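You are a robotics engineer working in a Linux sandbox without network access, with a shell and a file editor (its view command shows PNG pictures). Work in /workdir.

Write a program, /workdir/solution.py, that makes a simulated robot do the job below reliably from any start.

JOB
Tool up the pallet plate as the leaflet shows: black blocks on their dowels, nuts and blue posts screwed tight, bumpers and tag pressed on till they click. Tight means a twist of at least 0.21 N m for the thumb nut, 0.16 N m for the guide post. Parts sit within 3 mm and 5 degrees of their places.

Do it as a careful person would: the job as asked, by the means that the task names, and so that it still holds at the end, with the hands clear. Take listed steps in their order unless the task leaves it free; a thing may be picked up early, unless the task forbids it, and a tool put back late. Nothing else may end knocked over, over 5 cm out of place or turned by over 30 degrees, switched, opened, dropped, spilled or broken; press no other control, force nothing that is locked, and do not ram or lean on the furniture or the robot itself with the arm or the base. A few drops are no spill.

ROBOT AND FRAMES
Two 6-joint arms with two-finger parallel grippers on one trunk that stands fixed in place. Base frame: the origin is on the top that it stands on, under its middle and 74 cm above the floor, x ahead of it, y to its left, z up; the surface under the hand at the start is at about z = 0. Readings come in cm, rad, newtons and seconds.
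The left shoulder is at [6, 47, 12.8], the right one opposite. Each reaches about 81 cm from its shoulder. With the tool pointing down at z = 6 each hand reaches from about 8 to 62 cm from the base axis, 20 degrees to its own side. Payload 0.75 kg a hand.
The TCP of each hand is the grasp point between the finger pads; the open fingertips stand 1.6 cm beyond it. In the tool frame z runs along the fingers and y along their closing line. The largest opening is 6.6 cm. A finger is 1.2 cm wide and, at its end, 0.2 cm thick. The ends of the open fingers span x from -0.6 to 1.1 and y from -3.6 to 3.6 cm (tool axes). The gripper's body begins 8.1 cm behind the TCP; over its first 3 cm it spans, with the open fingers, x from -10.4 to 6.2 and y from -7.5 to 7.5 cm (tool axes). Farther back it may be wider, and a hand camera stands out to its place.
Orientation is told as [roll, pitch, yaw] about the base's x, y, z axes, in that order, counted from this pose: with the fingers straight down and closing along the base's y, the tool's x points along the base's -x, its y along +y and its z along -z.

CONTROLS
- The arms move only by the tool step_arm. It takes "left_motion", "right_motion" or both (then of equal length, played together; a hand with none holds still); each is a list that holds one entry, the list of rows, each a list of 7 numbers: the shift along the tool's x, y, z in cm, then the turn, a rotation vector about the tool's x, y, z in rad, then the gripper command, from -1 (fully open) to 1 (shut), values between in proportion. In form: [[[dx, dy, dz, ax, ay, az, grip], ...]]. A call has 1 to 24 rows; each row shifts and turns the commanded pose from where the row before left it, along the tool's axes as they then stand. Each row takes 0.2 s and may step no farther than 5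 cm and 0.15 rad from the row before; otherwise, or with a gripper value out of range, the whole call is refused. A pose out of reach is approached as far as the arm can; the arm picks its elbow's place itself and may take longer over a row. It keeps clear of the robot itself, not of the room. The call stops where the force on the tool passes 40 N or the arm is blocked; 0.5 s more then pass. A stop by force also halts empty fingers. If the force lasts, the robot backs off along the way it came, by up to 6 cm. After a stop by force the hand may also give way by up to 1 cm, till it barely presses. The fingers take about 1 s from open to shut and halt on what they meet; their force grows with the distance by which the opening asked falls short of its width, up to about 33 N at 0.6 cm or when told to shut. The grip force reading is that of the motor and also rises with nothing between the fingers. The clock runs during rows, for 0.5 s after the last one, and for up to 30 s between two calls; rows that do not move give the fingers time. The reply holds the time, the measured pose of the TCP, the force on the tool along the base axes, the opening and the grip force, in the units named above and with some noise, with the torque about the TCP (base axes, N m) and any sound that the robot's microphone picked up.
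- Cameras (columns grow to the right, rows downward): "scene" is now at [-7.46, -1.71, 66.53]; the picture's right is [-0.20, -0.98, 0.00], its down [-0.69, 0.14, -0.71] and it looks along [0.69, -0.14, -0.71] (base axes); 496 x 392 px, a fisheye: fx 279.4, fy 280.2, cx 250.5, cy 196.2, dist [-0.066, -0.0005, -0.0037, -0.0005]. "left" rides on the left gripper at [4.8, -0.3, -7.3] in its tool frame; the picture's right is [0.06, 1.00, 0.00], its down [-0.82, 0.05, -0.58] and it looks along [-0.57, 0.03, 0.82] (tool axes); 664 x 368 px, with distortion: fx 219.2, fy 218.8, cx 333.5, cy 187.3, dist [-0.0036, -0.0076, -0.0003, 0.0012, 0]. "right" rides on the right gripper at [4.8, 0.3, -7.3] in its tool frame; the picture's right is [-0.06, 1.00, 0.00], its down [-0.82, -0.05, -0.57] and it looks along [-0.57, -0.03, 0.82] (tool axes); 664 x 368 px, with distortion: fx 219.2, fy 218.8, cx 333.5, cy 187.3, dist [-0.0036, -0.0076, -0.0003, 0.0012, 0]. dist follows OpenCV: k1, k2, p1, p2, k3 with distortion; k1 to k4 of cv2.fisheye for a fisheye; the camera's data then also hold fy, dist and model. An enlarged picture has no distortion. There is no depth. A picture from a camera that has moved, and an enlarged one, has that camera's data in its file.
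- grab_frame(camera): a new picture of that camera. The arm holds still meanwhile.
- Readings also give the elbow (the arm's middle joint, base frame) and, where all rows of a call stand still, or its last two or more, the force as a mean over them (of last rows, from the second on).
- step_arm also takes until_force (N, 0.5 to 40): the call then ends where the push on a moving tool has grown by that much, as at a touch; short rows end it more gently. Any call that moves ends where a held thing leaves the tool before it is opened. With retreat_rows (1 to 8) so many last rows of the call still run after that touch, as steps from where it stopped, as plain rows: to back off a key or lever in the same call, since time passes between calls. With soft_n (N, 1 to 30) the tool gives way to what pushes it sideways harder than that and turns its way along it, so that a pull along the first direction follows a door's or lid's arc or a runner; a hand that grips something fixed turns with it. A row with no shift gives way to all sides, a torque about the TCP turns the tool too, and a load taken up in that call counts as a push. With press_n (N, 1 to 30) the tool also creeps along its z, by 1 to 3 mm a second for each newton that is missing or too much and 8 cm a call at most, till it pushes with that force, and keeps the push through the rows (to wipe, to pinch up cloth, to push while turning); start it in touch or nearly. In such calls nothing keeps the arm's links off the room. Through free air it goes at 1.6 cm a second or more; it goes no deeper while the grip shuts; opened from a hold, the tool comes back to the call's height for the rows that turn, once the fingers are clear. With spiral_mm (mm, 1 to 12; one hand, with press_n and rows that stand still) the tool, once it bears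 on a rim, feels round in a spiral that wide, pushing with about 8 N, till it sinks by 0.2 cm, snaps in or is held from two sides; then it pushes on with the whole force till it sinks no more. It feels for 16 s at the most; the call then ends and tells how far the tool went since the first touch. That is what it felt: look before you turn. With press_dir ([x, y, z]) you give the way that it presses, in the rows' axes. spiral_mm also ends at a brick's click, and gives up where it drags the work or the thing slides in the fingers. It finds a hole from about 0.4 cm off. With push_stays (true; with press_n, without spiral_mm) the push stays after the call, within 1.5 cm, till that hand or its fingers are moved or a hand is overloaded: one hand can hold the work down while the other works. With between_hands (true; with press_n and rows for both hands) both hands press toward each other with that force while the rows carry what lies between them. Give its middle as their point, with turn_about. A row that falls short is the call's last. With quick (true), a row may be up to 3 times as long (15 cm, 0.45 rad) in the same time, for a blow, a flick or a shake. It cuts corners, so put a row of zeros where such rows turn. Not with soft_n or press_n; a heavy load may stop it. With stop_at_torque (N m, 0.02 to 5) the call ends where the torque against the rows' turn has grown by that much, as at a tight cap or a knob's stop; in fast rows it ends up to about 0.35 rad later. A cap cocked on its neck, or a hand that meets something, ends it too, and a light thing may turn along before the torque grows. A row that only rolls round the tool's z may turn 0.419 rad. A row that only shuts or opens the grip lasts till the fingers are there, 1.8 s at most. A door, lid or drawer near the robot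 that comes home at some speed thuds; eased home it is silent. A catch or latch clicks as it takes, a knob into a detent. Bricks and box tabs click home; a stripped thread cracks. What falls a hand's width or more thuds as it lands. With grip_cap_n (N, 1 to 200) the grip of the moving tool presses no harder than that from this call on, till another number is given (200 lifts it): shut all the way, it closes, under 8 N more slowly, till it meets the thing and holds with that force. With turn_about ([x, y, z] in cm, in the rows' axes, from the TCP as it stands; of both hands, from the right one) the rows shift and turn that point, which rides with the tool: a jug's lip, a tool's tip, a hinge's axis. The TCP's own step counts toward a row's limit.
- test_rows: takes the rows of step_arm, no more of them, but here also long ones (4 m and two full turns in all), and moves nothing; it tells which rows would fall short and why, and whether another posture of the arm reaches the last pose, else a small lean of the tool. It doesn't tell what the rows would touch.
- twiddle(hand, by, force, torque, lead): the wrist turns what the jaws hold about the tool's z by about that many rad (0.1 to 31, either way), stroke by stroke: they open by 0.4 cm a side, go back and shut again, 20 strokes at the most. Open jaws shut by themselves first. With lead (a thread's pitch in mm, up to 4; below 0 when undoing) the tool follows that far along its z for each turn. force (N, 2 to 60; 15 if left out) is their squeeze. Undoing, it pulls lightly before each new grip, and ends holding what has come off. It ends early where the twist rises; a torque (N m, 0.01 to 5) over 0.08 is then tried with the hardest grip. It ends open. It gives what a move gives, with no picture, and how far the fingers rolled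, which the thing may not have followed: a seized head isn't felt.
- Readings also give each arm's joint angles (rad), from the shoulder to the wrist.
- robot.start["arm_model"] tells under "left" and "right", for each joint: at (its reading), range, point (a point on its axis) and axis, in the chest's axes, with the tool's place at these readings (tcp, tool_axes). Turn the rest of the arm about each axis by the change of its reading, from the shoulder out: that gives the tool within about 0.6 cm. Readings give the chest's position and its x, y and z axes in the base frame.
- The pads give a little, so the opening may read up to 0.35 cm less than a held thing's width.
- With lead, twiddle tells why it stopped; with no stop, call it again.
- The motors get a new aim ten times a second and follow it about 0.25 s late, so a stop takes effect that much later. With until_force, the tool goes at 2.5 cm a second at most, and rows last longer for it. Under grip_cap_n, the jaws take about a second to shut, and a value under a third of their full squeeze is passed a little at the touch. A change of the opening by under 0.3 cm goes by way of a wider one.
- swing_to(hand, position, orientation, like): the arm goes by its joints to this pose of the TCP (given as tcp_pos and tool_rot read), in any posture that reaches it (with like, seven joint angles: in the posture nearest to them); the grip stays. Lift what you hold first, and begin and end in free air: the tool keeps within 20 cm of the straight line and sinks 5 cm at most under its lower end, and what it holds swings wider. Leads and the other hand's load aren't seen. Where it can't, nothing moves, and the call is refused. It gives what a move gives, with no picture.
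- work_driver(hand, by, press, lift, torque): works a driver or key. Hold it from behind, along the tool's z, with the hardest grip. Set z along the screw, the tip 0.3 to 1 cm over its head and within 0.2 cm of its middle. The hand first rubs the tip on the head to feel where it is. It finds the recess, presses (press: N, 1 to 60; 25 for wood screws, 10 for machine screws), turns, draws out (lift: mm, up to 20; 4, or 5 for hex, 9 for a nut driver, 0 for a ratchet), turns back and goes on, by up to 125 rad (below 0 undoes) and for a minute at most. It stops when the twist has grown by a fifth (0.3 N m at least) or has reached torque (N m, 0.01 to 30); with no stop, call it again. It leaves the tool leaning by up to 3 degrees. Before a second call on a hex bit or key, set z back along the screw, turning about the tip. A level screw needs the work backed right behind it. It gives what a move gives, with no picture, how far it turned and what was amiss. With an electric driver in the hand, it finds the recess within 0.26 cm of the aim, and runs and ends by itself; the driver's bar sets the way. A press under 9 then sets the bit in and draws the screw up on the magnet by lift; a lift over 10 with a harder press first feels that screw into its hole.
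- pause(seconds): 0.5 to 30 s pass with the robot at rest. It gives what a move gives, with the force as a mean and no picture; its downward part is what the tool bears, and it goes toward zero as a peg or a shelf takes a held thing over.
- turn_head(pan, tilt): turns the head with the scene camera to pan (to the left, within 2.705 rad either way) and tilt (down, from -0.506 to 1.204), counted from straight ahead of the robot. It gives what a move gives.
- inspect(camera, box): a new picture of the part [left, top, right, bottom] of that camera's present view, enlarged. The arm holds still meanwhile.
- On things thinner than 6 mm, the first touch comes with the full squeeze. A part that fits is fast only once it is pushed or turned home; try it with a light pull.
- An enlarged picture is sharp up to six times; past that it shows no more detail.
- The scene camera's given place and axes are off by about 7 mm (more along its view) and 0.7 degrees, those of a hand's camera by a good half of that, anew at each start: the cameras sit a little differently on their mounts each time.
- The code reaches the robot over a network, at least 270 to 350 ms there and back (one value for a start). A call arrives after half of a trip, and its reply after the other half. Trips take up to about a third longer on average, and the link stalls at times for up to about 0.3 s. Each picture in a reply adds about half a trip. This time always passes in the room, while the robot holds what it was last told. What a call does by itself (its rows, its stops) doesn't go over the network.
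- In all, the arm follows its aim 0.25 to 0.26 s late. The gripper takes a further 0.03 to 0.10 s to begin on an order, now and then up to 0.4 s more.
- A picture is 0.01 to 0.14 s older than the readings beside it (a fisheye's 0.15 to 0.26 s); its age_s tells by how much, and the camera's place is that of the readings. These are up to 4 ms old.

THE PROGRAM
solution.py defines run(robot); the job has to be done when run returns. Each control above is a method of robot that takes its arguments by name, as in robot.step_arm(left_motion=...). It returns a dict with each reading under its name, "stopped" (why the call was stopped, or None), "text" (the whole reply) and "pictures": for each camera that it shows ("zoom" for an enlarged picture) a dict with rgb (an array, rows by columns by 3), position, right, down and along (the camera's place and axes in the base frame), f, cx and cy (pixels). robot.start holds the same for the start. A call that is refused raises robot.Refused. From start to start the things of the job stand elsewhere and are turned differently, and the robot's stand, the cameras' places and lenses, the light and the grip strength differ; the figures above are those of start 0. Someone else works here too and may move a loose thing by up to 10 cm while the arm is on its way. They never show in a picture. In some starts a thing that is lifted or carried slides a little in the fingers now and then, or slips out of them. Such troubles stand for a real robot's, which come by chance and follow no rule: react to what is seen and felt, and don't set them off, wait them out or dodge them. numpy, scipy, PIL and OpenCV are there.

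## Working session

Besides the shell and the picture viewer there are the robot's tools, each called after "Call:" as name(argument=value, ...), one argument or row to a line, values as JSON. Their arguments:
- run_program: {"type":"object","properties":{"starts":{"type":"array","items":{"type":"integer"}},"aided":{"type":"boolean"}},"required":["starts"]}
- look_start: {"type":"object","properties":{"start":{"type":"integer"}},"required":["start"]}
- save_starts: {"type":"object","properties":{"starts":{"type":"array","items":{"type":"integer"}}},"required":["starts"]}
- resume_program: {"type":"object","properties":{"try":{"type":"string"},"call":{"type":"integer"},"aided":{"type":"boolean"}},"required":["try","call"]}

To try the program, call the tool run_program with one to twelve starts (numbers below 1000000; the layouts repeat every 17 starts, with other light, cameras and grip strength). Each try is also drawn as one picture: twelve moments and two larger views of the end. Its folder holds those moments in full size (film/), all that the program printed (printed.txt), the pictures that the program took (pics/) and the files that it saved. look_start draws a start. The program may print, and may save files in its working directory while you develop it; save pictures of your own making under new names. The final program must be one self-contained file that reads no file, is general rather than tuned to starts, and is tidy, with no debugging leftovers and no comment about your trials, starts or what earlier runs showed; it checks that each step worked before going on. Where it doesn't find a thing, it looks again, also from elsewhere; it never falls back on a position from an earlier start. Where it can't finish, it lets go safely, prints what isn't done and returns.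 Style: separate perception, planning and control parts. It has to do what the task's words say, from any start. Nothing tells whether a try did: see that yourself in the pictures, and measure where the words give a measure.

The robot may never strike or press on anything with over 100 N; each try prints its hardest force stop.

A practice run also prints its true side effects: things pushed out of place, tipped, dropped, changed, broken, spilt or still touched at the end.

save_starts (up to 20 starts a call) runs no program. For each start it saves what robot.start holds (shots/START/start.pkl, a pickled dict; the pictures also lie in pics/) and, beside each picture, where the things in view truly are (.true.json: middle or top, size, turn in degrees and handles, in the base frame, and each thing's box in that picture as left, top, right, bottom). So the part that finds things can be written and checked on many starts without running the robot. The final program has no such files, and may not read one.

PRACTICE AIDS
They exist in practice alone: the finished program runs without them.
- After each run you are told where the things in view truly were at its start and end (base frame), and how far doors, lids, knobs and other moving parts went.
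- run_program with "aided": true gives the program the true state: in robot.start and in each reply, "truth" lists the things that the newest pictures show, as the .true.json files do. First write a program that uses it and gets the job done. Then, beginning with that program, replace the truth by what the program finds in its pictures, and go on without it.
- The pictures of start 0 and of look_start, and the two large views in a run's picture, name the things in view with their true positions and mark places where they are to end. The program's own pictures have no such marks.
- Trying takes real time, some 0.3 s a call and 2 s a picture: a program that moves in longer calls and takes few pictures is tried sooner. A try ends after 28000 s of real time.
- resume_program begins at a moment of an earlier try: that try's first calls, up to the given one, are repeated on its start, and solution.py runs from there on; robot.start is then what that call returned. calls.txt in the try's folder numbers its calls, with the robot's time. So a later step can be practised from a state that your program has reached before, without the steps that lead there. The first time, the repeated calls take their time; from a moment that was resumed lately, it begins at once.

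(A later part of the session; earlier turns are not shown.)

```bash
cd /workdir; cat dev/src/50_kin.py dev/src/52_calib.py dev/src/55_plan.py
```

```text
# ======================================================================================
# Planning: the arm's kinematics
# ======================================================================================

class Chain:
    """The six joints of one arm, from the model that the robot tells."""

    JOINTS = [0, 1, 3, 4, 5, 6]
    STRAIGHTEST = 0.5

    def __init__(self, model, chest):
        self.at = np.array(model["at"])[self.JOINTS]
        self.range = np.array(model["range"])[self.JOINTS]
        self.points = apply(chest, model["point"])[self.JOINTS]
        self.axes = unit(np.array(model["axis"])[self.JOINTS] @ chest[:3, :3].T)
        tool = pose_of(model["tcp"], Rotation.from_matrix(np.transpose(model["tool_axes"])).as_rotvec())
        self.tool = chest @ tool
        self.shoulder = self.points[1]
        self.handedness = np.where([1, 0, 0, 1, 0, 1], np.sign(self.axes[0, 2]), 1)

    def frames(self, joints):
        """The tool's pose, and each joint's point and axis."""
        motion = np.eye(4)
        points, axes = np.empty((6, 3)), np.empty((6, 3))
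        for k, angle in enumerate(joints - self.at):
            points[k], axes[k] = apply(motion, self.points[k]), motion[:3, :3] @ self.axes[k]
            turn = pose_of(turn=self.axes[k] * angle)
            turn[:3, 3] = self.points[k] - turn[:3, :3] @ self.points[k]
            motion = motion @ turn
        return motion @ self.tool, points, axes

    def forward(self, joints):
        return self.frames(joints)[0]

    def jacobian(self, joints):
        tool, points, axes = self.frames(joints)
        return np.c_[np.cross(axes, tool[:3, 3] - points), axes].T

    def solve(self, pose, joints):
        """The joint angles near `joints` that reach the pose, or None."""
        weights = np.array([1, 1, 1, 20, 20, 20])
        for _ in range(25):
            tool, points, axes = self.frames(joints)
            error = np.r_[pose[:3, 3] - tool[:3, 3], twist_of(pose @ inverse(tool))[3:]] * weights
            if np.abs(error).max() < 2e-3:
                return joints
            rates = np.c_[np.cross(axes, tool[:3, 3] - points), axes] * weights
            step = np.linalg.solve(rates @ rates.T + 0.05 * np.eye(6), rates @ error)
            joints = joints + step / max(1, np.abs(step).max() / 0.5)
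        return None

    def leverage(self, joints):
        """Gravity's pull on shoulder and elbow, 1 at a middling reach."""
        points = self.frames(joints)[1]
        elbow, wrist = (np.linalg.norm(points[k, :2] - points[1, :2]) for k in (2, 4))
        return np.array([(wrist + 0.6 * elbow) / 54, (wrist - elbow) / 30])


class Calibration:
    """Where an arm's tool and camera truly are, given its joint readings.

    The unknowns are six joint offsets, the camera's seat on its mount, the shift of the arm's foot
    against the frame that the plate anchors, and the flex of shoulder and elbow under gravity."""

    SPREAD = np.r_[0.015, 0.008, 0.008, 0.045, 0.025, 0.045, [0.35] * 3, [0.006] * 3,
                   1.5, 1.5, 0.15, 0.002, 0.002, 0.002, 0.012, 0.012]

    def __init__(self, chain, mount):
        self.chain = chain
        self.told_mount = mount
        self.values = np.zeros(len(self.SPREAD))
        self.sightings = []
        self.seat = None

    @property
    def mount(self):
        return self.told_mount @ from_twist(self.values[6:12])

    @property
    def foot(self):
        return from_twist(self.values[12:18])

    def offsets(self, joints):
        return self.values[:6] + np.r_[0, self.values[18:] * (self.chain.leverage(joints) - 1), 0, 0, 0]

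    def tool(self, joints):
        return self.foot @ self.chain.forward(joints + self.offsets(joints))

    def joints(self, tool, near):
        """The readings at which the tool truly has this pose, or None."""
        true = self.chain.solve(inverse(self.foot) @ tool, near + self.values[:6])
        return None if true is None else true - self.offsets(true)

    def add_sighting(self, joints, camera, information):
        """The camera was seen to have this pose at these readings."""
        floor = np.diag([0.03] * 3 + [0.0015] * 3) ** 2
        covariance = 0.5 * np.linalg.inv(information + 1e-2 * np.eye(6)) + floor
        self.sightings.append((joints, camera, np.linalg.inv(np.linalg.cholesky(covariance))))

    def refit(self):
        """Fits the unknowns and returns each sighting's misfit in standard deviations."""
        def misfits(values):
            self.values = values
            rows = [weight @ twist_of(inverse(self.tool(joints) @ self.mount) @ camera)
                    for joints, camera, weight in self.sightings]
            seat = [] if self.seat is None else (self.mount[:3, 3] - self.seat) / 0.05
            return np.r_[np.ravel(rows), seat, values / self.SPREAD]

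        best = least_squares(misfits, self.values, x_scale=self.SPREAD, loss="soft_l1", f_scale=2, ftol=1e-4)
        return np.linalg.norm(misfits(best.x)[:6 * len(self.sightings)].reshape(-1, 6), axis=1)


# ======================================================================================
# Planning: grips and ways that keep clear of everything
# ======================================================================================

# Boxes in the tool's frame, as (x, y, z) from and to. A finger's y counts from its pad.
FINGER_BOXES = np.array([[(-0.4, 0, 0.6), (1.1, 0.6, 1.6)], [(-0.7, 0, -0.5), (1.3, 1.05, 0.6)],
                         [(-1.2, 0, -2.0), (1.7, 1.7, -0.5)], [(-1.7, 0, -3.5), (2.1, 2.4, -2.0)],
                         [(-2.5, 0, -8.1), (2.9, 2.7, -3.5)]])
BODY_BOXES = np.array([[(-3.6, -7.5, -14), (3.6, 7.5, -8.1)], [(-10.4, -3.2, -16), (0, 3.2, -8.1)],
                       [(3, -1.8, -14), (6.6, 1.8, -5.8)], [(-4.5, -4.5, -28), (4.5, 4.5, -8.1)]])
BODY_BOUND = np.array([[(-10.4, -7.5, -16), (6.6, 7.5, -8.1)]])


def grip_for(opening):
    return float(np.clip(1 - 2 * opening / OPEN, -1, 1))


def gripper_boxes(opening):
    left = FINGER_BOXES + (0, opening / 2, 0)
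    return np.concatenate([left, np.sort(left * (1, -1, 1), axis=1), BODY_BOXES])


def gap(points, pose, boxes):
    """How near the points come to boxes that have this pose; below zero where they enter one."""
    local = apply(inverse(pose), points)
    local = local[np.all((local > boxes[:, 0].min(axis=0) - 4) & (local < boxes[:, 1].max(axis=0) + 4), axis=1)]
    outside = np.maximum(boxes[:, 0] - local[:, None], local[:, None] - boxes[:, 1])
    distances = np.linalg.norm(np.maximum(outside, 0), axis=2) + np.minimum(outside.max(axis=2), 0)
    return distances.min(initial=4.0)


def grip_of(handling, hold, yaw, lean=0.0):
    """The tool's pose in the frame of a part that it holds, turned and leaning about its closing line."""
    about_pads = pose_of((-handling.aside, 0, 0.8)) @ pose_of(turn=(0, lean, 0)) @ pose_of((0, 0, -0.8))
    return upright(0, 0, hold, yaw) @ TOOL_DOWN @ about_pads


def turns(period, count=24):
    """The turns about its axis that leave a part as good as it was."""
    return np.arange(0, 2 * np.pi - 1e-6, period or 2 * np.pi / count)


def outlook(tool, points):
    """About what share of these points the hand's camera sees past the fingers, the near ones counting most."""
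    x, y, _ = apply(inverse(tool), points).T
    weights = 1 / (1 + (x * x + y * y) / 100)
    return weights @ ((x < 6.5) & (x > 0.5 - 0.35 * np.abs(y)) & (np.abs(y) < 16)) / weights.sum()


def best_of(options):
    """Of pairs of worth and choice, the one that is worth most; or None."""
    return max(options, key=lambda option: option[0], default=None)


class Planner:
    """Plans for one arm among the things of the world, but for the part that it handles."""

    MARGIN = 1.8
    TIGHTEST = 0.2

    def __init__(self, calibration, world, part=None):
        self.calibration, self.world, self.part = calibration, world, part
        self.obstacles = world.obstacles(part)

    def posture(self, tool):
        """The joint angles, elbow up and well inside their ranges, that reach a pose; or None."""
        chain = self.calibration.chain
        out = tool[:2, 3] - chain.shoulder[:2]
        bearing = np.arctan2(out[1], out[0])
        roll = wrap(yaw_of(tool @ TOOL_DOWN) - bearing)
        joints = self.calibration.joints(tool, np.array([bearing, 0.3, 1.5, 0, 1.3, -roll]) * chain.handedness)
        if joints is None or np.any(joints < chain.range[:, 0] + 0.1) or np.any(joints > chain.range[:, 1] - 0.1):
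            return None
        return joints if joints[2] > chain.STRAIGHTEST else None

    def within_reach(self, tool):
        """The pose, with the hand leaning back toward its shoulder as far as it takes to reach it."""
        x, y = unit(tool[:2, 3] - self.calibration.chain.shoulder[:2])
        for lean in np.arange(0, 0.6, 0.04):
            pose = pose_of(tool[:3, 3], (y * lean, -x * lean, 0)) @ shifted(tool, -tool[:3, 3])
            if self.posture(pose) is not None:
                return pose
        return None

    def room(self, tool, opening, rise=0.0):
        """The gripper's least clearance at a pose and on its way up from there; a little more
        where the whole outline of its body is clear too."""
        boxes = gripper_boxes(opening)
        least = min(gap(self.obstacles, raised(tool, height), boxes) for height in np.arange(0, rise + 0.1, 2.0))
        return min(least, 2.0) + 0.15 * np.clip(gap(self.obstacles, tool, BODY_BOUND), -2, 1) * (least > 0.5)

    def free_height(self, tool, opening, load):
        """How far a tool has to be raised to pass safely with its load, a shape and its pose."""
        boxes = gripper_boxes(opening)
        for height in np.arange(0, 30):
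            pose = raised(tool, height)
            clear = gap(self.obstacles, pose, boxes) > self.MARGIN and apply(pose, (0, 0, 1.6))[2] > 1.2
            if clear and load is not None:
                shape, grasp = load
                bounds = np.array([[shape.hull.min(axis=0), shape.hull.max(axis=0)]])
                clear = gap(self.obstacles, pose @ grasp, bounds) > self.MARGIN - 0.5
            if clear:
                break
        return height

    def way(self, start, goal, opening, load=None):
        """Tool poses from one posture to another, lifted over what lies between."""
        ends = [self.calibration.tool(joints) for joints in (start, goal)]
        count = int(max(np.linalg.norm(ends[1][:2, 3] - ends[0][:2, 3]) / 1.8, np.abs(goal - start).max() / 0.12)) + 2
        poses = [self.calibration.tool(joints) for joints in np.linspace(start, goal, count)]
        poses = [raised(pose, level - pose[2, 3])
                 for pose, level in zip(poses, np.linspace(ends[0][2, 3], ends[1][2, 3], count))]
        levels = np.array([pose[2, 3] + self.free_height(pose, opening, load) for pose in poses])
        apart = np.abs(np.arange(count) - np.arange(count)[:, None])
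        levels = np.max(levels - 1.2 * np.maximum(apart - 1, 0), axis=1)
        poses = [raised(pose, level - pose[2, 3]) for pose, level in zip(poses, levels)]
        return [pose if (near := self.within_reach(pose)) is None else near for pose in poses] + [ends[1]]

    def lookout(self, place, yaw, height):
        """A pose, turned about as wanted, from which the hand's camera looks down on a place."""
        for turn in sorted(wrap(turns(0, 12)), key=abs):
            tool = tool_at(*place[:2], height, yaw + turn) @ pose_of((2.5, 0, 0))
            tool = self.within_reach(raised(tool, self.free_height(tool, OPEN, None)))
            if tool is not None and tool[2, 3] < height + 9:
                return tool
        raise Setback("there is no place to look from")

    def grips(self, pose, leans=(0,)):
        """The ways to take the part where it has this pose, each with its worth."""
        handling, options = self.part.handling, []
        for (rank, hold), yaw, lean in itertools.product(
                enumerate(handling.holds), turns(min(handling.period, np.pi)), leans):
            grip = grip_of(handling, hold, yaw, lean)
            tool = pose @ grip
            posture = self.posture(tool)
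            if posture is None or self.posture(raised(tool, 3.5)) is None:
                continue
            room = self.room(tool, handling.opening, 6)
            failures = sum(np.linalg.norm(twist_of(inverse(failed) @ tool) * (0.3, 0.3, 0.3, 1, 1, 1)) < 0.9
                           for failed in self.part.failed_grips)
            if room > self.TIGHTEST:
                options.append((room - 0.1 * abs(posture[5]) - 0.3 * rank - failures, grip))
        return options

    def seating(self, grip, seat, period, screwed=False):
        """The best of the part's poses that a seat allows when it is so held, with its worth; or None."""
        handling, options = self.part.handling, []
        sights = apply(self.world.plate, [piece.middle for piece in PLATE.solids + PLATE.marks])
        for turn in turns(period):
            pose = seat @ upright(0, 0, 0, turn)
            tool = pose @ grip
            posture = self.posture(raised(tool, handling.entry + 2.3))
            room = self.room(tool, handling.width + 1, 6) if posture is not None or screwed else 0
            if screwed and room < self.TIGHTEST:
                return None
            if posture is not None and room > -self.TIGHTEST:
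                roll = posture[5] * self.calibration.chain.handedness[5]
                strain = 0.1 * abs(roll) + 0.5 * max(roll - 0.5, 0) * screwed
                options.append((room - strain + 1.5 * outlook(tool, sights), pose))
        return best_of(options)

    def mounting(self, grip, seat):
        handling = self.part.handling
        return self.seating(grip, seat, handling.period, handling.fastening == "screw")

    def direct_grip(self, pose, seat):
        """The best grip on the part at this pose with which it can be mounted too, with its worth; or None."""
        if self.posture(self.facing(seat)) is None:
            return None
        mountings, options = {}, []
        for worth, grip in self.grips(pose):
            key = (round(grip[2, 3], 1), round(yaw_of(grip), 1) if self.part.handling.period else 0)
            if key not in mountings:
                mountings[key] = self.mounting(grip, seat)
            if mountings[key]:
                options.append((min(worth, mountings[key][0]) + 0.3 * (worth + mountings[key][0]), grip))
        return best_of(options)

    def facing(self, pose):
        """A tool just over a pose, with its wrist in the middle of its range."""
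        x, y = pose[:2, 3] - self.calibration.chain.shoulder[:2]
        return tool_at(*pose[:2, 3], pose[2, 3] + 3, np.arctan2(y, x))

    def free_spots(self, near):
        """Poses on the bench or the plate where the part may be set down, the nearest to a place first."""
        radius, spots = self.part.shape.radius, []
        for x, y in itertools.product(range(8, 47, 2), range(-44, 45, 2)):
            on_plate = np.all(np.abs(apply(inverse(self.world.plate), (x, y, 0))[:2]) < np.array([9, 18]) - radius)
            level = PLATE_TOP * on_plate
            above = self.obstacles[self.obstacles[:, 2] > level + 0.3]
            clearance = np.linalg.norm(above[:, :2] - (x, y), axis=1).min() - radius
            if clearance > 2.5:
                spots.append((np.hypot(x - near[0], y - near[1]) - 3 * min(clearance, 5), upright(x, y, level)))
        return [spot for _, spot in sorted(spots, key=lambda entry: entry[0])]


def paced(poses, pace):
    """Poses along a way, one to a row: at most `pace` cm apart, and gentler at both ends."""
    steps = [twist_of(inverse(first) @ second) for first, second in zip(poses, poses[1:])]
    marks = np.cumsum([0] + [max(np.linalg.norm(step[:3]) / pace, np.linalg.norm(step[3:]) / 0.125, 1e-6)
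                             for step in steps])
    rows = int(marks[-1] + 0.9) + 2
    speeds = np.minimum(np.minimum(np.arange(rows) + 1, rows - np.arange(rows)) / 3, 1)
    reached = np.interp(np.cumsum(speeds) / speeds.sum() * marks[-1], marks, np.arange(len(marks)))
    legs = np.minimum(reached.astype(int), len(steps) - 1)
    return [poses[leg] @ from_twist(steps[leg] * (where - leg)) for leg, where in zip(legs, reached)]


class Search:
    """Where a peg or hole may lie, counted from where it was seen, after the places tried in vain."""

    STEP = 0.025
    GRID = np.moveaxis(np.mgrid[-18:19, -18:19], 0, -1) * STEP
    CATCH = 0.095

    def __init__(self):
        squares = np.sum(self.GRID ** 2, axis=2)
        self.odds = np.exp(-0.5 * squares / 0.06 ** 2) + 0.05 * np.exp(-0.5 * squares / 0.15 ** 2)

    def missed(self, place):
        self.odds *= 1 - 0.85 * np.exp(-(np.linalg.norm(self.GRID - place, axis=2) / self.CATCH) ** 4)

    def best(self):
        return self.GRID.reshape(-1, 2)[cv2.GaussianBlur(self.odds, (0, 0), 0.06 / self.STEP).argmax()]
```

```bash
cd /workdir; cat dev/src/70_arm.py dev/src/75_calibrate.py
```

```text
# ======================================================================================
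# Control: one arm
# ======================================================================================

def read_tool(reply, hand):
    turn = Rotation.from_euler("xyz", reply[hand + "_tool_rot"]).as_rotvec()
    return pose_of(reply[hand + "_tcp_pos"], turn) @ TOOL_DOWN


def zoom_box(pixels, size, least):
    """The part of a picture that holds these pixels and is at least so wide."""
    low, high = pixels.min(axis=0), pixels.max(axis=0)
    half = np.minimum(np.maximum((high - low) / 2, least / 2 * size / size[0]), size / 2)
    middle = np.clip((low + high) / 2, half, size - half)
    return [int(round(value)) for value in (*(middle - half), *(middle + half))]


class Arm:
    """Moves a tool to true poses. A joint sags and sticks short of its aim, so each aim is set
    beyond the goal by the joint's friction band and against its sag. What error is left is
    trimmed out from the readings. The `add_` methods gather rows, and `run` plays them."""

    BAND = np.array([4.5, 10.0, 8.0, 1.5, 1.5, 5.0]) * 1e-3
    SAG = np.array([0.017, 0.009])

    def __init__(self, robot, hand):
        self.robot, self.hand = robot, hand
        start = robot.start
        chest = pose_of(start["chest position"])
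        chest[:3, :3] = Rotation.from_matrix(np.transpose(start["chest axes"])).as_matrix()
        self.chain = Chain(start["arm_model"][hand], chest)
        self.side = np.sign(self.chain.shoulder[1])
        self.lens = View(start["pictures"][hand])
        self.calibration = Calibration(self.chain, inverse(read_tool(start, hand)) @ self.lens.read)
        self.grip = -1.0
        self.rows = []
        self.clicked = False
        self.reply = self.joints = None
        self.aim = self.goal = self.heading = self.trim = None
        self.note(start)
        self.lose_aim()

    @property
    def tool(self):
        return self.calibration.tool(self.joints)

    @property
    def wanted(self):
        return self.calibration.tool(self.goal)

    @property
    def opening(self):
        return self.reply[self.hand + "_width"]

    @property
    def push(self):
        """The force with which the tool bears down, with the joints' friction."""
        return self.reply[self.hand + "_contact_force"][2]

    @property
    def twist(self):
        """The torque with which the wrist turns clockwise, seen from above, with its own friction."""
        return self.reply[self.hand + "_ft_torque"][2]

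    @property
    def roll(self):
        """The wrist's turn about the tool's z from the middle of its range."""
        return self.goal[5] * self.chain.handedness[5]

    def note(self, reply):
        self.reply = reply
        for sound in re.findall(r"snap|click|pop", " ".join(re.findall(r"heard:.*", reply["text"]))):
            self.clicked = sound != "pop"
        told = np.array(reply[self.hand + "_joint angles"])[Chain.JOINTS]
        solved = self.chain.solve(read_tool(reply, self.hand), told)
        self.joints = told if solved is None else solved
        return reply

    def command(self, goal):
        sag = np.r_[0, self.SAG * self.chain.leverage(goal), 0, 0, 0]
        return self.chain.forward(goal - sag + self.BAND * self.heading + self.trim)

    def lose_aim(self):
        """A call that is stopped leaves an aim that holds the tool about where it is."""
        self.goal, self.heading, self.trim = self.joints, np.zeros(6), np.zeros(6)
        self.aim = self.command(self.joints)

    def swing(self, goal):
        """Goes through free air by the joints, which also tells the aim anew."""
        self.heading, self.trim = np.clip((goal - self.joints) / 0.01, -1, 1), np.zeros(6)
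        aim = self.command(goal)
        turn = Rotation.from_matrix((aim @ TOOL_DOWN)[:3, :3]).as_euler("xyz")
        try:
            self.note(self.robot.swing_to(hand=self.hand, position=aim[:3, 3].tolist(), orientation=turn.tolist(),
                                          like=np.insert(goal, 2, 0).tolist()))
        except self.robot.Refused:
            self.add_aim(aim)
            self.run()
        self.aim, self.goal = aim, goal
        self.expect_free_air()

    def expect_free_air(self):
        if self.reply["stopped"]:
            self.lose_aim()
            raise Setback("the arm was " + self.reply["stopped"])

    def joints_for(self, pose):
        joints = self.calibration.joints(pose, self.goal)
        if joints is None:
            raise Setback("a pose is out of reach")
        return joints

    def add_step(self, step):
        self.rows.append([*map(float, step), self.grip])
        self.aim = self.aim @ from_twist(step)

    def add_aim(self, aim):
        start = self.aim
        step = twist_of(inverse(start) @ aim)
        pieces = int(max(np.linalg.norm(step[:3]) / 4.9, np.linalg.norm(step[3:]) / 0.148)) + 1
        for k in range(1, pieces + 1):
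            self.add_step(twist_of(inverse(self.aim) @ start @ from_twist(step * k / pieces)))

    def add_path(self, path, lead_on=True):
        """One row for each of these true poses. With `lead_on` the aims make up for the friction."""
        goals = [self.goal]
        for pose in path:
            goals.append(self.calibration.joints(pose, goals[-1]))
            if goals[-1] is None:
                raise Setback("a pose is out of reach")
        for goal in goals[1:]:
            self.heading = np.clip(self.heading + (goal - self.goal) / 1.5e-3, -1, 1) * lead_on
            self.goal = goal
            self.add_aim(self.command(goal))

    def add_ease(self):
        """Takes the push off whatever the tool bears on."""
        self.goal, self.heading, self.trim = self.joints, np.zeros(6), np.zeros(6)
        self.add_aim(self.command(self.goal))

    def add_rest(self, rows):
        for _ in range(rows):
            self.add_step(np.zeros(6))

    def add_roll(self, angle, pace=0.41):
        rows = int(abs(angle) / pace) + 1
        for _ in range(rows):
            self.add_step(np.r_[0, 0, 0, 0, 0, angle / rows])
        self.goal = self.goal + np.r_[0, 0, 0, 0, 0, angle] * self.chain.handedness

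    def add_opening(self, opening):
        self.grip = grip_for(opening)
        self.add_rest(1)

    def run(self, **options):
        """Plays the gathered rows, in as many calls as it takes, till one is stopped."""
        rows, self.rows = self.rows, []
        for first in range(0, len(rows), 24):
            reply = self.note(self.robot.step_arm(**{self.hand + "_motion": [rows[first:first + 24]]}, **options))
            if reply["stopped"] or "press_n" in options:
                self.lose_aim()
                break
        return self.reply

    def follow(self, path, **options):
        self.add_path(path)
        return self.run(**options)

    def go(self, *poses, pace=1.5):
        """Moves through free air, straight from pose to pose."""
        self.follow(paced([self.wanted, *poses], pace))
        self.expect_free_air()

    def set_opening(self, opening):
        self.add_opening(opening)
        return self.run()

    def wrist_turn(self, point, shift):
        """The turn of the wrist's joints, which hardly stick, that shifts a point of the tool sideways."""
        rates = self.chain.jacobian(self.joints)
        sweep = (rates[:3] + np.cross(rates[3:].T, self.tool[:3, :3] @ point).T)[:2, 3:5]
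        return np.r_[0, 0, 0, np.linalg.solve(sweep.T @ sweep + 4 * np.eye(2), sweep.T @ shift), 0]

    def poise(self, goal):
        """Comes to a pose from above, so that every joint is ready to go on down."""
        self.swing(self.joints_for(raised(goal, 1.3)))
        self.go(goal, pace=0.8)

    def sink(self, goal, point, steered, pace=0.25):
        """Goes straight down to a pose in steps, till it is there or is held up. While a point of
        the tool is more than `steered` above its goal, the wrist keeps it on its line. Returns the
        track of that point, counted from its goal."""
        target = apply(goal, point)
        track, asked = [apply(self.tool, point) - target], [0.0]
        while track[-1][2] > 0.06:
            if track[-1][2] > steered:
                self.trim -= self.wrist_turn(point, np.clip(track[-1][:2], -0.3, 0.3))
            step = np.clip(track[-1][2], 0.15, pace if track[-1][2] > steered else 1.4 * pace)
            self.follow([raised(self.wanted, -step)])
            self.expect_free_air()
            track.append(apply(self.tool, point) - target)
            asked.append(asked[-1] + step)
            lags = np.array(asked) + np.array(track)[:, 2]
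            lag = lags[-1] - lags[-4:].min()
            if (lag > 0.3 and self.push > 4) or (lag > 0.15 and self.push > 9) or lags[-1] - lags.min() > 1.2:
                break
        print('      sink', *[(t * 10).round(1) for t in track[-5:]], 'F', self.push, 't', self.reply['t'])  # dbg
        return np.array(track)

    def press(self, force):
        """Pushes straight down with so many newtons, then eases off."""
        self.add_rest(3)
        return self.run(press_n=force, press_dir=(-self.aim[2, :3]).tolist())

    def look(self, box=None, points=None, least=100):
        """An enlarged picture of this part of the hand camera's view, or of these points."""
        if box is None:
            self.lens.pose = self.tool @ self.calibration.mount
            box = zoom_box(self.lens.project(points), self.lens.size, least)
        view = View(self.robot.inspect(camera=self.hand, box=box)["pictures"]["zoom"])
        joints = self.chain.solve(view.read @ inverse(self.calibration.told_mount), self.joints)
        self.joints = self.joints if joints is None else joints
        view.pose = self.tool @ self.calibration.mount
        for piece in Fingers(self.opening).pieces():
            outline = np.clip(view.project(apply(self.tool, piece)), -4000, 4000)
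            cv2.fillConvexPoly(view.blind, cv2.convexHull(np.round(outline).astype(np.int32)), 1)
        view.blind = cv2.dilate(view.blind, np.ones((5, 5), np.uint8))
        return view


def calibrate(arm, plate):
    side = arm.side
    calibration = arm.calibration
    stations = [(-3, 9, 17, 0), (-2, 13, 17, -90), (-2, 5, 11, 50), (-1, 4, 10, -50), (-9, 17, 17, -40)]
    for number, (x, y, z, yaw) in enumerate(stations):
        goal = plate @ tool_at(x, side * y, z - PLATE_TOP, side * np.radians(yaw))
        arm.swing(calibration.joints(goal, arm.joints))
        if calibration.seat is None:
            view = arm.look([215, 85, 455, 215])
            view.pose, view.blind = calibration.mount, np.zeros_like(view.blind)
            seat, score = find_fingers(view, arm.opening)
            if score > 0.6:
                calibration.seat = seat
                calibration.refit()
            print("fingers", seat, score)  # dbg
        view = arm.look([60, 0, 604, 300])
        spread = np.r_[[0.9] * 3, [0.05] * 3] * (1, 0.4, 0.25, 0.2, 0.2)[number]
        fit = find_plate(view, plate, spread, view.pose, 60 if number == 0 else 25)
        calibration.add_sighting(arm.joints, plate @ inverse(fit.pose) @ view.pose, fit.information)
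        misfit = calibration.refit()
    print(arm.hand, misfit, calibration.values)  # dbg
```

```bash
cd /workdir; cat dev/src/80_hand.py dev/src/90_job.py
```

```text
# ======================================================================================
# Control: a hand that fetches parts and fits them
# ======================================================================================

def around(part, margin):
    """Points that span a part and so many cm of its surroundings."""
    hull = apply(part.pose, part.shape.hull)
    return np.vstack([hull + (x, y, 0) for x in (-margin, margin) for y in (-margin, margin)])


class Hand:
    """An arm at work in the world. `grasp` is the pose of the held part in the tool's frame."""

    WIDE = [60, 0, 604, 300]
    SURE = 0.35
    ROLL_END = 2.85

    def __init__(self, arm, world):
        self.arm, self.world = arm, world
        self.part = self.grasp = None
        self.home = tool_at(30, arm.side * 52, 30, 0)

    def planner(self, part=None):
        return Planner(self.arm.calibration, self.world, part or self.part)

    @property
    def held(self):
        """The pose of the part in the hand."""
        return self.arm.tool @ self.grasp

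    def holding_at(self, pose):
        """The tool's pose that gives the held part this one."""
        return pose @ inverse(self.grasp)

    def offset(self, seat):
        """Where the held part's foot is, counted from its seat."""
        return self.held[:3, 3] - seat[:3, 3]

    # Moving about

    def travel(self, goal, opening=None):
        arm, planner = self.arm, self.planner()
        posture = planner.posture(goal)
        if posture is None:
            raise Setback("a pose is out of reach")
        way = planner.way(arm.goal, posture, max(arm.opening, opening or 0), self.part and (self.part.shape, self.grasp))
        if opening is not None:
            arm.grip = grip_for(opening)
        arm.trim[:] = 0
        arm.go(*way, pace=3.0)

    def rise(self, height, pace=1.5):
        planner, start = self.planner(), self.arm.wanted
        poses = [planner.within_reach(raised(start, step)) for step in np.linspace(0, height, int(height) + 2)[1:]]
        self.arm.go(*(pose for pose in poses if pose is not None), pace=pace)

    def park(self):
        if np.linalg.norm(self.arm.tool[:3, 3] - self.home[:3, 3]) > 5:
            self.travel(self.home, OPEN)

    # Fetching

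    def look_round(self, place, yaw, height):
        """Notes the parts that the hand's camera sees about a place."""
        self.travel(self.planner().lookout(place, yaw, height), OPEN)
        view = self.arm.look(self.WIDE)
        keep('round', view)  # dbg
        self.world.note(find_parts(view, self.world))

    def measure(self, part, radius):
        """Finds a part close to where it is believed to be, or strikes it off."""
        view = self.arm.look(points=around(part, radius))
        fit = find_standing(view, part, self.world.others(part), radius)
        show('measure ' + part.kind, view, fit, part.shape, part.pose)  # dbg
        if fit.score < self.SURE:
            self.world.lose(part)
            raise Setback("it is not where it was seen")
        part.pose = upright(*fit.pose[:3, 3], yaw_of(fit.pose))

    def locate(self, part, grip):
        """Looks at a part and its neighbours from above."""
        self.look_round(part.place, yaw_of(part.pose @ grip @ TOOL_DOWN), max(14, part.shape.height + 5))
        self.measure(part, 3.0)

    def take(self, part, grip):
        arm, handling = self.arm, part.handling
        planned = part.pose
        hover = raised(planned @ grip, max(part.shape.height - grip[2, 3] + 4.5, 3.5))
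        hover = self.planner().within_reach(hover)
        if hover is None:
            raise Setback("it is out of reach")
        self.travel(hover, handling.opening)
        self.measure(part, 1.5)
        change = twist_of(inverse(planned) @ part.pose)
        if np.linalg.norm(change[:2]) > 1.2 or abs(change[5]) > 0.2:
            raise Setback("it has moved")
        tool = part.pose @ grip
        arm.go(raised(tool, part.shape.height - grip[2, 3] + 2.5), raised(tool, 2.05), pace=1.0)
        arm.poise(raised(tool, 0.75))
        if arm.sink(tool, np.array([0, 0, 0.8]), 0)[-1, 2] > 0.3:
            part.failed_grips.append(tool)
            raise Setback("the fingers do not get down to it")
        arm.set_opening(0)
        self.part, self.grasp = part, inverse(arm.tool) @ part.pose
        self.grasp[1, 3] = 0
        if abs(arm.opening - handling.width + 0.1) > 0.4:
            part.failed_grips.append(tool)
            self.release()
            raise Setback("the fingers have not closed on it")
        self.rise(2.5, pace=1.0)
        self.check_hold()

    def check_hold(self):
        """Measures how the part sits in the fingers."""
        arm, part = self.arm, self.part
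        if arm.opening < part.handling.width - 0.5:
            raise Setback("it has left the fingers")
        view = arm.look(points=apply(self.held, part.shape.hull), least=170)
        fit = find_held(view, part.shape, self.held, arm.tool)
        show('held ' + part.kind, view, fit, part.shape, self.held)  # dbg
        if fit.score > 0.25:
            self.grasp = inverse(arm.tool) @ fit.pose
        part.pose = self.held
        print('     grasp', self.grasp[:3, 3], np.degrees(self.grasp[:2, 2]).round(1), arm.opening)  # dbg

    def release(self):
        arm, part = self.arm, self.part
        part.pose, self.part = self.held, None
        arm.add_opening(min(part.handling.width + 1.2, OPEN))
        arm.run()
        self.rise(max(part.shape.height - self.grasp[2, 3] + 4.5, 3.5))

    def put_down(self, pose):
        """Stands the held part on the bench or the plate."""
        arm, part = self.arm, self.part
        self.travel(self.holding_at(raised(pose, 2.3)))
        self.check_hold()
        arm.poise(self.holding_at(raised(pose, 0.9)))
        arm.sink(self.holding_at(raised(pose, -0.7)), self.grasp[:3, 3], 1.0)
        arm.add_ease()
        self.release()
        part.pose = upright(*part.place[:2], pose[2, 3], yaw_of(part.pose))

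    # Mounting

    def mount(self, seat):
        part = self.part
        mounting = self.planner().mounting(inverse(self.grasp), seat)
        if mounting is None:
            raise Setback("it cannot be brought to its seat as it is held")
        seen = self.insert(mounting[1])
        if part.handling.fastening == "screw":
            self.screw(seen)
        if part.handling.fastening == "click":
            self.arm.press(20)
        else:
            self.arm.add_ease()
        self.release()
        if part.handling.fastening == "click" and not self.arm.clicked:
            self.press_on(part, seen)
        self.check_seated(part, seen)
        part.pose, part.mounted = mounting[1], True

    def sight(self, seat, number):
        """Looks at the seat from beside it, with the part out of the way. Returns it as seen from there."""
        arm, part, world, planner = self.arm, self.part, self.world, self.planner()
        over = self.holding_at(raised(seat, part.handling.entry + 2.2))
        aside = part.handling.width / 2 + 2.0
        steps = [(-aside, 0)] * (not part.handling.period) + [(-2.0, aside), (-2.0, -aside)]
        stands = [shifted(over, np.r_[over[:2, :2] @ step, 0]) for step in steps]
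        stands = [raised(stand, planner.free_height(stand, arm.opening, (part.shape, self.grasp))) for stand in stands]
        stands = sorted((stand for stand in stands if planner.posture(stand) is not None),
                        key=lambda stand: round(stand[2, 3] - over[2, 3])) or [over]
        self.travel(stands[number % len(stands)])
        self.check_hold()
        targets, pose = world.targets(part.shape, seat)
        others = [(part.shape, self.held)]
        close = arm.look(points=apply(pose, targets.hull), least=150)
        wide = arm.look([90, 0, 574, 270])
        fit = find_assembly([wide, close], world, seat[:3, 3], others)
        show('plate', wide, fit, world.assembly(), world.plate, seat, others)  # dbg
        seat, pose = (fit.pose @ inverse(world.plate) @ it for it in (seat, pose))
        fit = fit_shape([close], targets, pose, np.r_[0.15, 0.15, 0.02, 1e-4, 1e-4, 0.003], seat,
                        others + world.others(part), close.focal / 70)
        show('target', close, fit, targets, pose, seat, others + world.others(part))  # dbg
        if fit.score > 0.4:
            seat = fit.pose @ inverse(pose) @ seat
        seat = upright(*seat[:3, 3], yaw_of(seat))
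        self.travel(self.holding_at(raised(seat, part.handling.entry + 2.2)))
        return seat

    def insert(self, seat):
        """Taps for the peg or the hole till the part slides down. Returns the seat as it was seen."""
        arm, handling = self.arm, self.part.handling
        search, turn = Search(), 0.0
        turns_to_try = itertools.cycle([0.018, -0.018, 0, 0.035, -0.035, 0])
        for tap in range(20):
            if tap % 5 == 0:
                seen = self.sight(seat, tap // 5)
            aim = shifted(seen, (*search.best(), 0)) @ upright(0, 0, 0, turn)
            arm.clicked = False
            arm.poise(self.holding_at(raised(aim, handling.entry + 0.9)))
            track = arm.sink(self.holding_at(raised(aim, -0.3)), self.grasp[:3, 3], handling.entry + 0.3)
            self.check_hold()
            if handling.rest + 0.2 < self.offset(seen)[2] < handling.entry - 0.25:
                arm.press(10)
                self.check_hold()
            height = self.offset(seen)[2]
            print('   tap', tap, 'aim', (search.best() * 10).round(1), turn, 'at', (self.offset(seen) * 10).round(1))  # dbg
            if height < handling.rest + 0.2:
                return seen
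            on_top = height > handling.entry - 0.25
            if on_top:
                search.missed(search.best() + track[np.argmax(track[:, 2] < track[-1, 2] + 0.1), :2])
            if handling.period and (tap % 3 == 2 or not on_top):
                turn = next(turns_to_try)
            arm.add_ease()
            arm.go(raised(arm.wanted, handling.entry + 1.2 - height), pace=0.8)
        raise Setback("it does not go onto its seat")

    def press_on(self, part, seat):
        """Presses a part that sits on its peg with the shut fingers till it clicks."""
        arm, tips = self.arm, np.array([0.38, 0, 1.6])
        top = tool_at(*apply(seat, (0, 0, part.shape.height)), yaw_of(arm.wanted @ TOOL_DOWN)) @ pose_of(-tips)
        arm.set_opening(0)
        for force in (22, 30):
            arm.poise(raised(top, 1.2))
            arm.sink(raised(top, -0.3), tips, 0.9)
            arm.press(force)
            arm.go(raised(top, 3.5))
            if arm.clicked:
                break
        arm.set_opening(OPEN)

    def regrip(self, seat):
        """Takes a new, upright grip on a screwed part, with the wrist turned all the way back."""
        arm, handling = self.arm, self.part.handling
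        foot = upright(*seat[:2, 3], self.held[2, 3])
        hold = min(handling.holds, key=lambda hold: abs(hold - self.grasp[2, 3]))
        arm.add_opening(handling.width + 0.8)
        arm.trim[:5] -= 0.5 * (arm.joints - arm.goal)[:5]
        arm.add_path([foot @ grip_of(handling, hold, yaw_of(arm.wanted @ TOOL_DOWN))], lead_on=False)
        arm.add_roll(-self.ROLL_END - arm.roll)
        arm.add_opening(0)
        arm.run()
        self.grasp = inverse(arm.tool) @ foot
        if arm.opening < handling.width - 0.5:
            raise Setback("it has left the fingers")

    def screw(self, seat):
        """Runs a part down its thread stroke by stroke, and tightens it."""
        arm, axis = self.arm, pose_of(self.held[:3, 3])
        angles = np.arange(0.13, self.ROLL_END - arm.roll, 0.13)
        arm.add_path([axis @ upright(0, 0, 0, -angle) @ inverse(axis) @ arm.wanted for angle in angles], lead_on=False)
        arm.run(stop_at_torque=0.2)
        idle = [arm.twist]
        print('   first stroke', (self.offset(seat) * 10).round(1), arm.twist, arm.reply[arm.hand + '_contact_force'])  # dbg
        for _ in range(14):
            self.regrip(seat)
            arm.add_roll(self.ROLL_END - arm.roll, 0.41 if self.offset(seat)[2] > 0.2 else 0.2)
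            arm.run(stop_at_torque=0.15)
            print('   stroke', round(arm.roll, 2), (self.offset(seat) * 10).round(1), self.grasp[:3, 3], arm.twist, arm.reply[arm.hand + '_contact_force'], arm.reply['t'])  # dbg
            if not arm.reply["stopped"] and arm.twist < np.median(idle) + 0.12:
                idle.append(arm.twist)
            elif self.tighten(seat, np.median(idle)):
                self.check_hold()
                return
        raise Setback("it does not get tight")

    def tighten(self, seat, idle):
        """Turns on slowly till the twist is well over the one asked, or the fingers slip.
        `idle` is the reading while the part turns freely."""
        arm, tight = self.arm, self.part.handling.tight
        most = 0
        for _ in range(3):
            self.regrip(seat)
            twists = [0]
            while arm.roll < self.ROLL_END - 0.15 and most < 1.4 * tight:
                arm.add_roll(0.12, 0.045)
                arm.add_rest(2)
                arm.run()
                arm.expect_free_air()
                twists.append(arm.twist - idle)
                most = max(most, twists[-1])
                if max(twists) > 0.1 and len(twists) - np.argmax(twists) > 4:
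                    break
            print('   tighten', np.round(twists, 2), 'idle', idle, (self.offset(seat) * 10).round(1), arm.opening)  # dbg
            if most >= 1.4 * tight or max(twists) < 0.1:
                break
        return most > 1.05 * tight

    def check_seated(self, part, seat):
        arm = self.arm
        for _ in range(2):
            view = arm.look(points=apply(seat, part.shape.hull), least=250)
            fit = fit_shape([view], part.shape, seat, np.r_[[0.3] * 3, [0.02] * 3],
                            others=self.world.others(part), reach=view.focal / 40)
            show('seated', view, fit, part.shape, seat)  # dbg
            if fit.score > self.SURE and np.linalg.norm(fit.pose[:3, 3] - seat[:3, 3]) < 0.3 and tilt_of(fit.pose) < 0.08:
                return
            self.travel(self.planner().lookout(seat[:3, 3], yaw_of(arm.wanted @ TOOL_DOWN) + 1, arm.wanted[2, 3] + 2))
        raise Setback("it is not seen in its place")


# ======================================================================================
# The job
# ======================================================================================

class Job:
    TRIES = 8

    def __init__(self, robot):
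        self.robot = robot
        self.world = World()
        self.hands = [Hand(Arm(robot, name), self.world) for name in ("left", "right")]

    def use(self, hand):
        """Gets the other hand out of the way."""
        for other in self.hands:
            if other is not hand:
                other.park()
        return hand

    def prepare(self):
        for hand in self.hands:
            hand.arm.swing(hand.arm.joints_for(hand.home))
        self.survey()
        for hand in self.hands:
            calibrate(hand.arm, self.world.plate)
            hand.arm.swing(hand.arm.joints_for(hand.home))

    def fetch(self, kind, seat):
        """Returns a hand that holds a part of this kind and can bring it to the seat."""
        for _ in range(4):
            parts = self.world.loose(kind) or self.seek(kind)
            plans = [(plan[0] - 0.01 * np.linalg.norm(part.place - seat[:3, 3]), hand, part, plan[1])
                     for hand in self.hands for part in parts
                     if (plan := hand.planner(part).direct_grip(part.pose, seat))]
            if not plans:
                self.relay(parts, seat)
                continue
            _, hand, part, grip = best_of(plans)
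            self.use(hand).locate(part, grip)
            if plan := hand.planner(part).direct_grip(part.pose, seat):
                print('   plan', hand.arm.hand, round(plan[0], 2), plan[1][2, 3])  # dbg
                hand.take(part, plan[1])
                return hand
        raise Setback("no hand can bring it to its seat")

    def relay(self, parts, seat):
        """Sets one of the parts down where a hand can take it on to its seat."""
        for leans in ((0,), (-0.3, 0.3)):
            plans = [(plan[0], hand, part, plan[1]) for hand in self.hands for part in parts
                     if (plan := best_of(hand.planner(part).grips(part.pose, leans)))]
            if plans:
                break
        else:
            raise Setback("no hand can take it")
        _, hand, part, grip = best_of(plans)
        self.use(hand).locate(part, grip)
        if plan := best_of(hand.planner(part).grips(part.pose, leans)):
            print('   relay', hand.arm.hand, round(plan[0], 2))  # dbg
            hand.take(part, plan[1])
            self.set_aside(hand, seat)

    def set_aside(self, hand, seat):
        """Has a hand stand its part on a free spot from which it can be mounted."""
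        planner, takers = hand.planner(), [taker.planner(hand.part) for taker in self.hands]
        takers = [taker for taker in takers if taker.posture(taker.facing(seat)) is not None]
        for spot in planner.free_spots((14, 0)):
            if all(one.posture(one.facing(raised(spot, 6))) is not None for one in [planner] + takers[:1]):
                seating = planner.seating(inverse(hand.grasp), spot, 0)
                if seating and any(taker.direct_grip(seating[1], seat) for taker in takers):
                    return hand.put_down(seating[1])
        raise Setback("there is no free spot for it")

    def recover(self, seat):
        """Leaves both hands empty and clear of everything."""
        for hand in self.hands:
            arm, part = hand.arm, hand.part
            if part and (arm.opening < part.handling.width - 0.5 or "left the tool" in (arm.reply["stopped"] or "")):
                part.pose, hand.part = hand.held, None
                self.world.lose(part)
            elif part:
                hand.rise(2 + part.handling.entry)
                self.set_aside(hand, seat)

    def mount(self, kind, seat):
        for _ in range(self.TRIES):
            try:
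                self.recover(seat)
                self.fetch(kind, seat).mount(seat)
                return True
            except Setback as setback:
                print(f"The {kind} is not mounted yet: {setback}.")
        return False

    def work(self):
        """Takes the leaflet's steps in their order. Returns those that are left undone."""
        self.prepare()
        for number, (kind, seat) in enumerate(STEPS):
            print('==', kind, (self.world.plate @ seat)[:3, 3], 't', self.robot.t)  # dbg
            if not self.mount(kind, self.world.plate @ seat):
                return STEPS[number:]
        return []


def run(robot):
    job = Job(robot)
    undone = job.work()
    job.use(None)
    print("Not done: " + ", ".join(kind for kind, _ in undone) if undone else "The plate is tooled up.")
```

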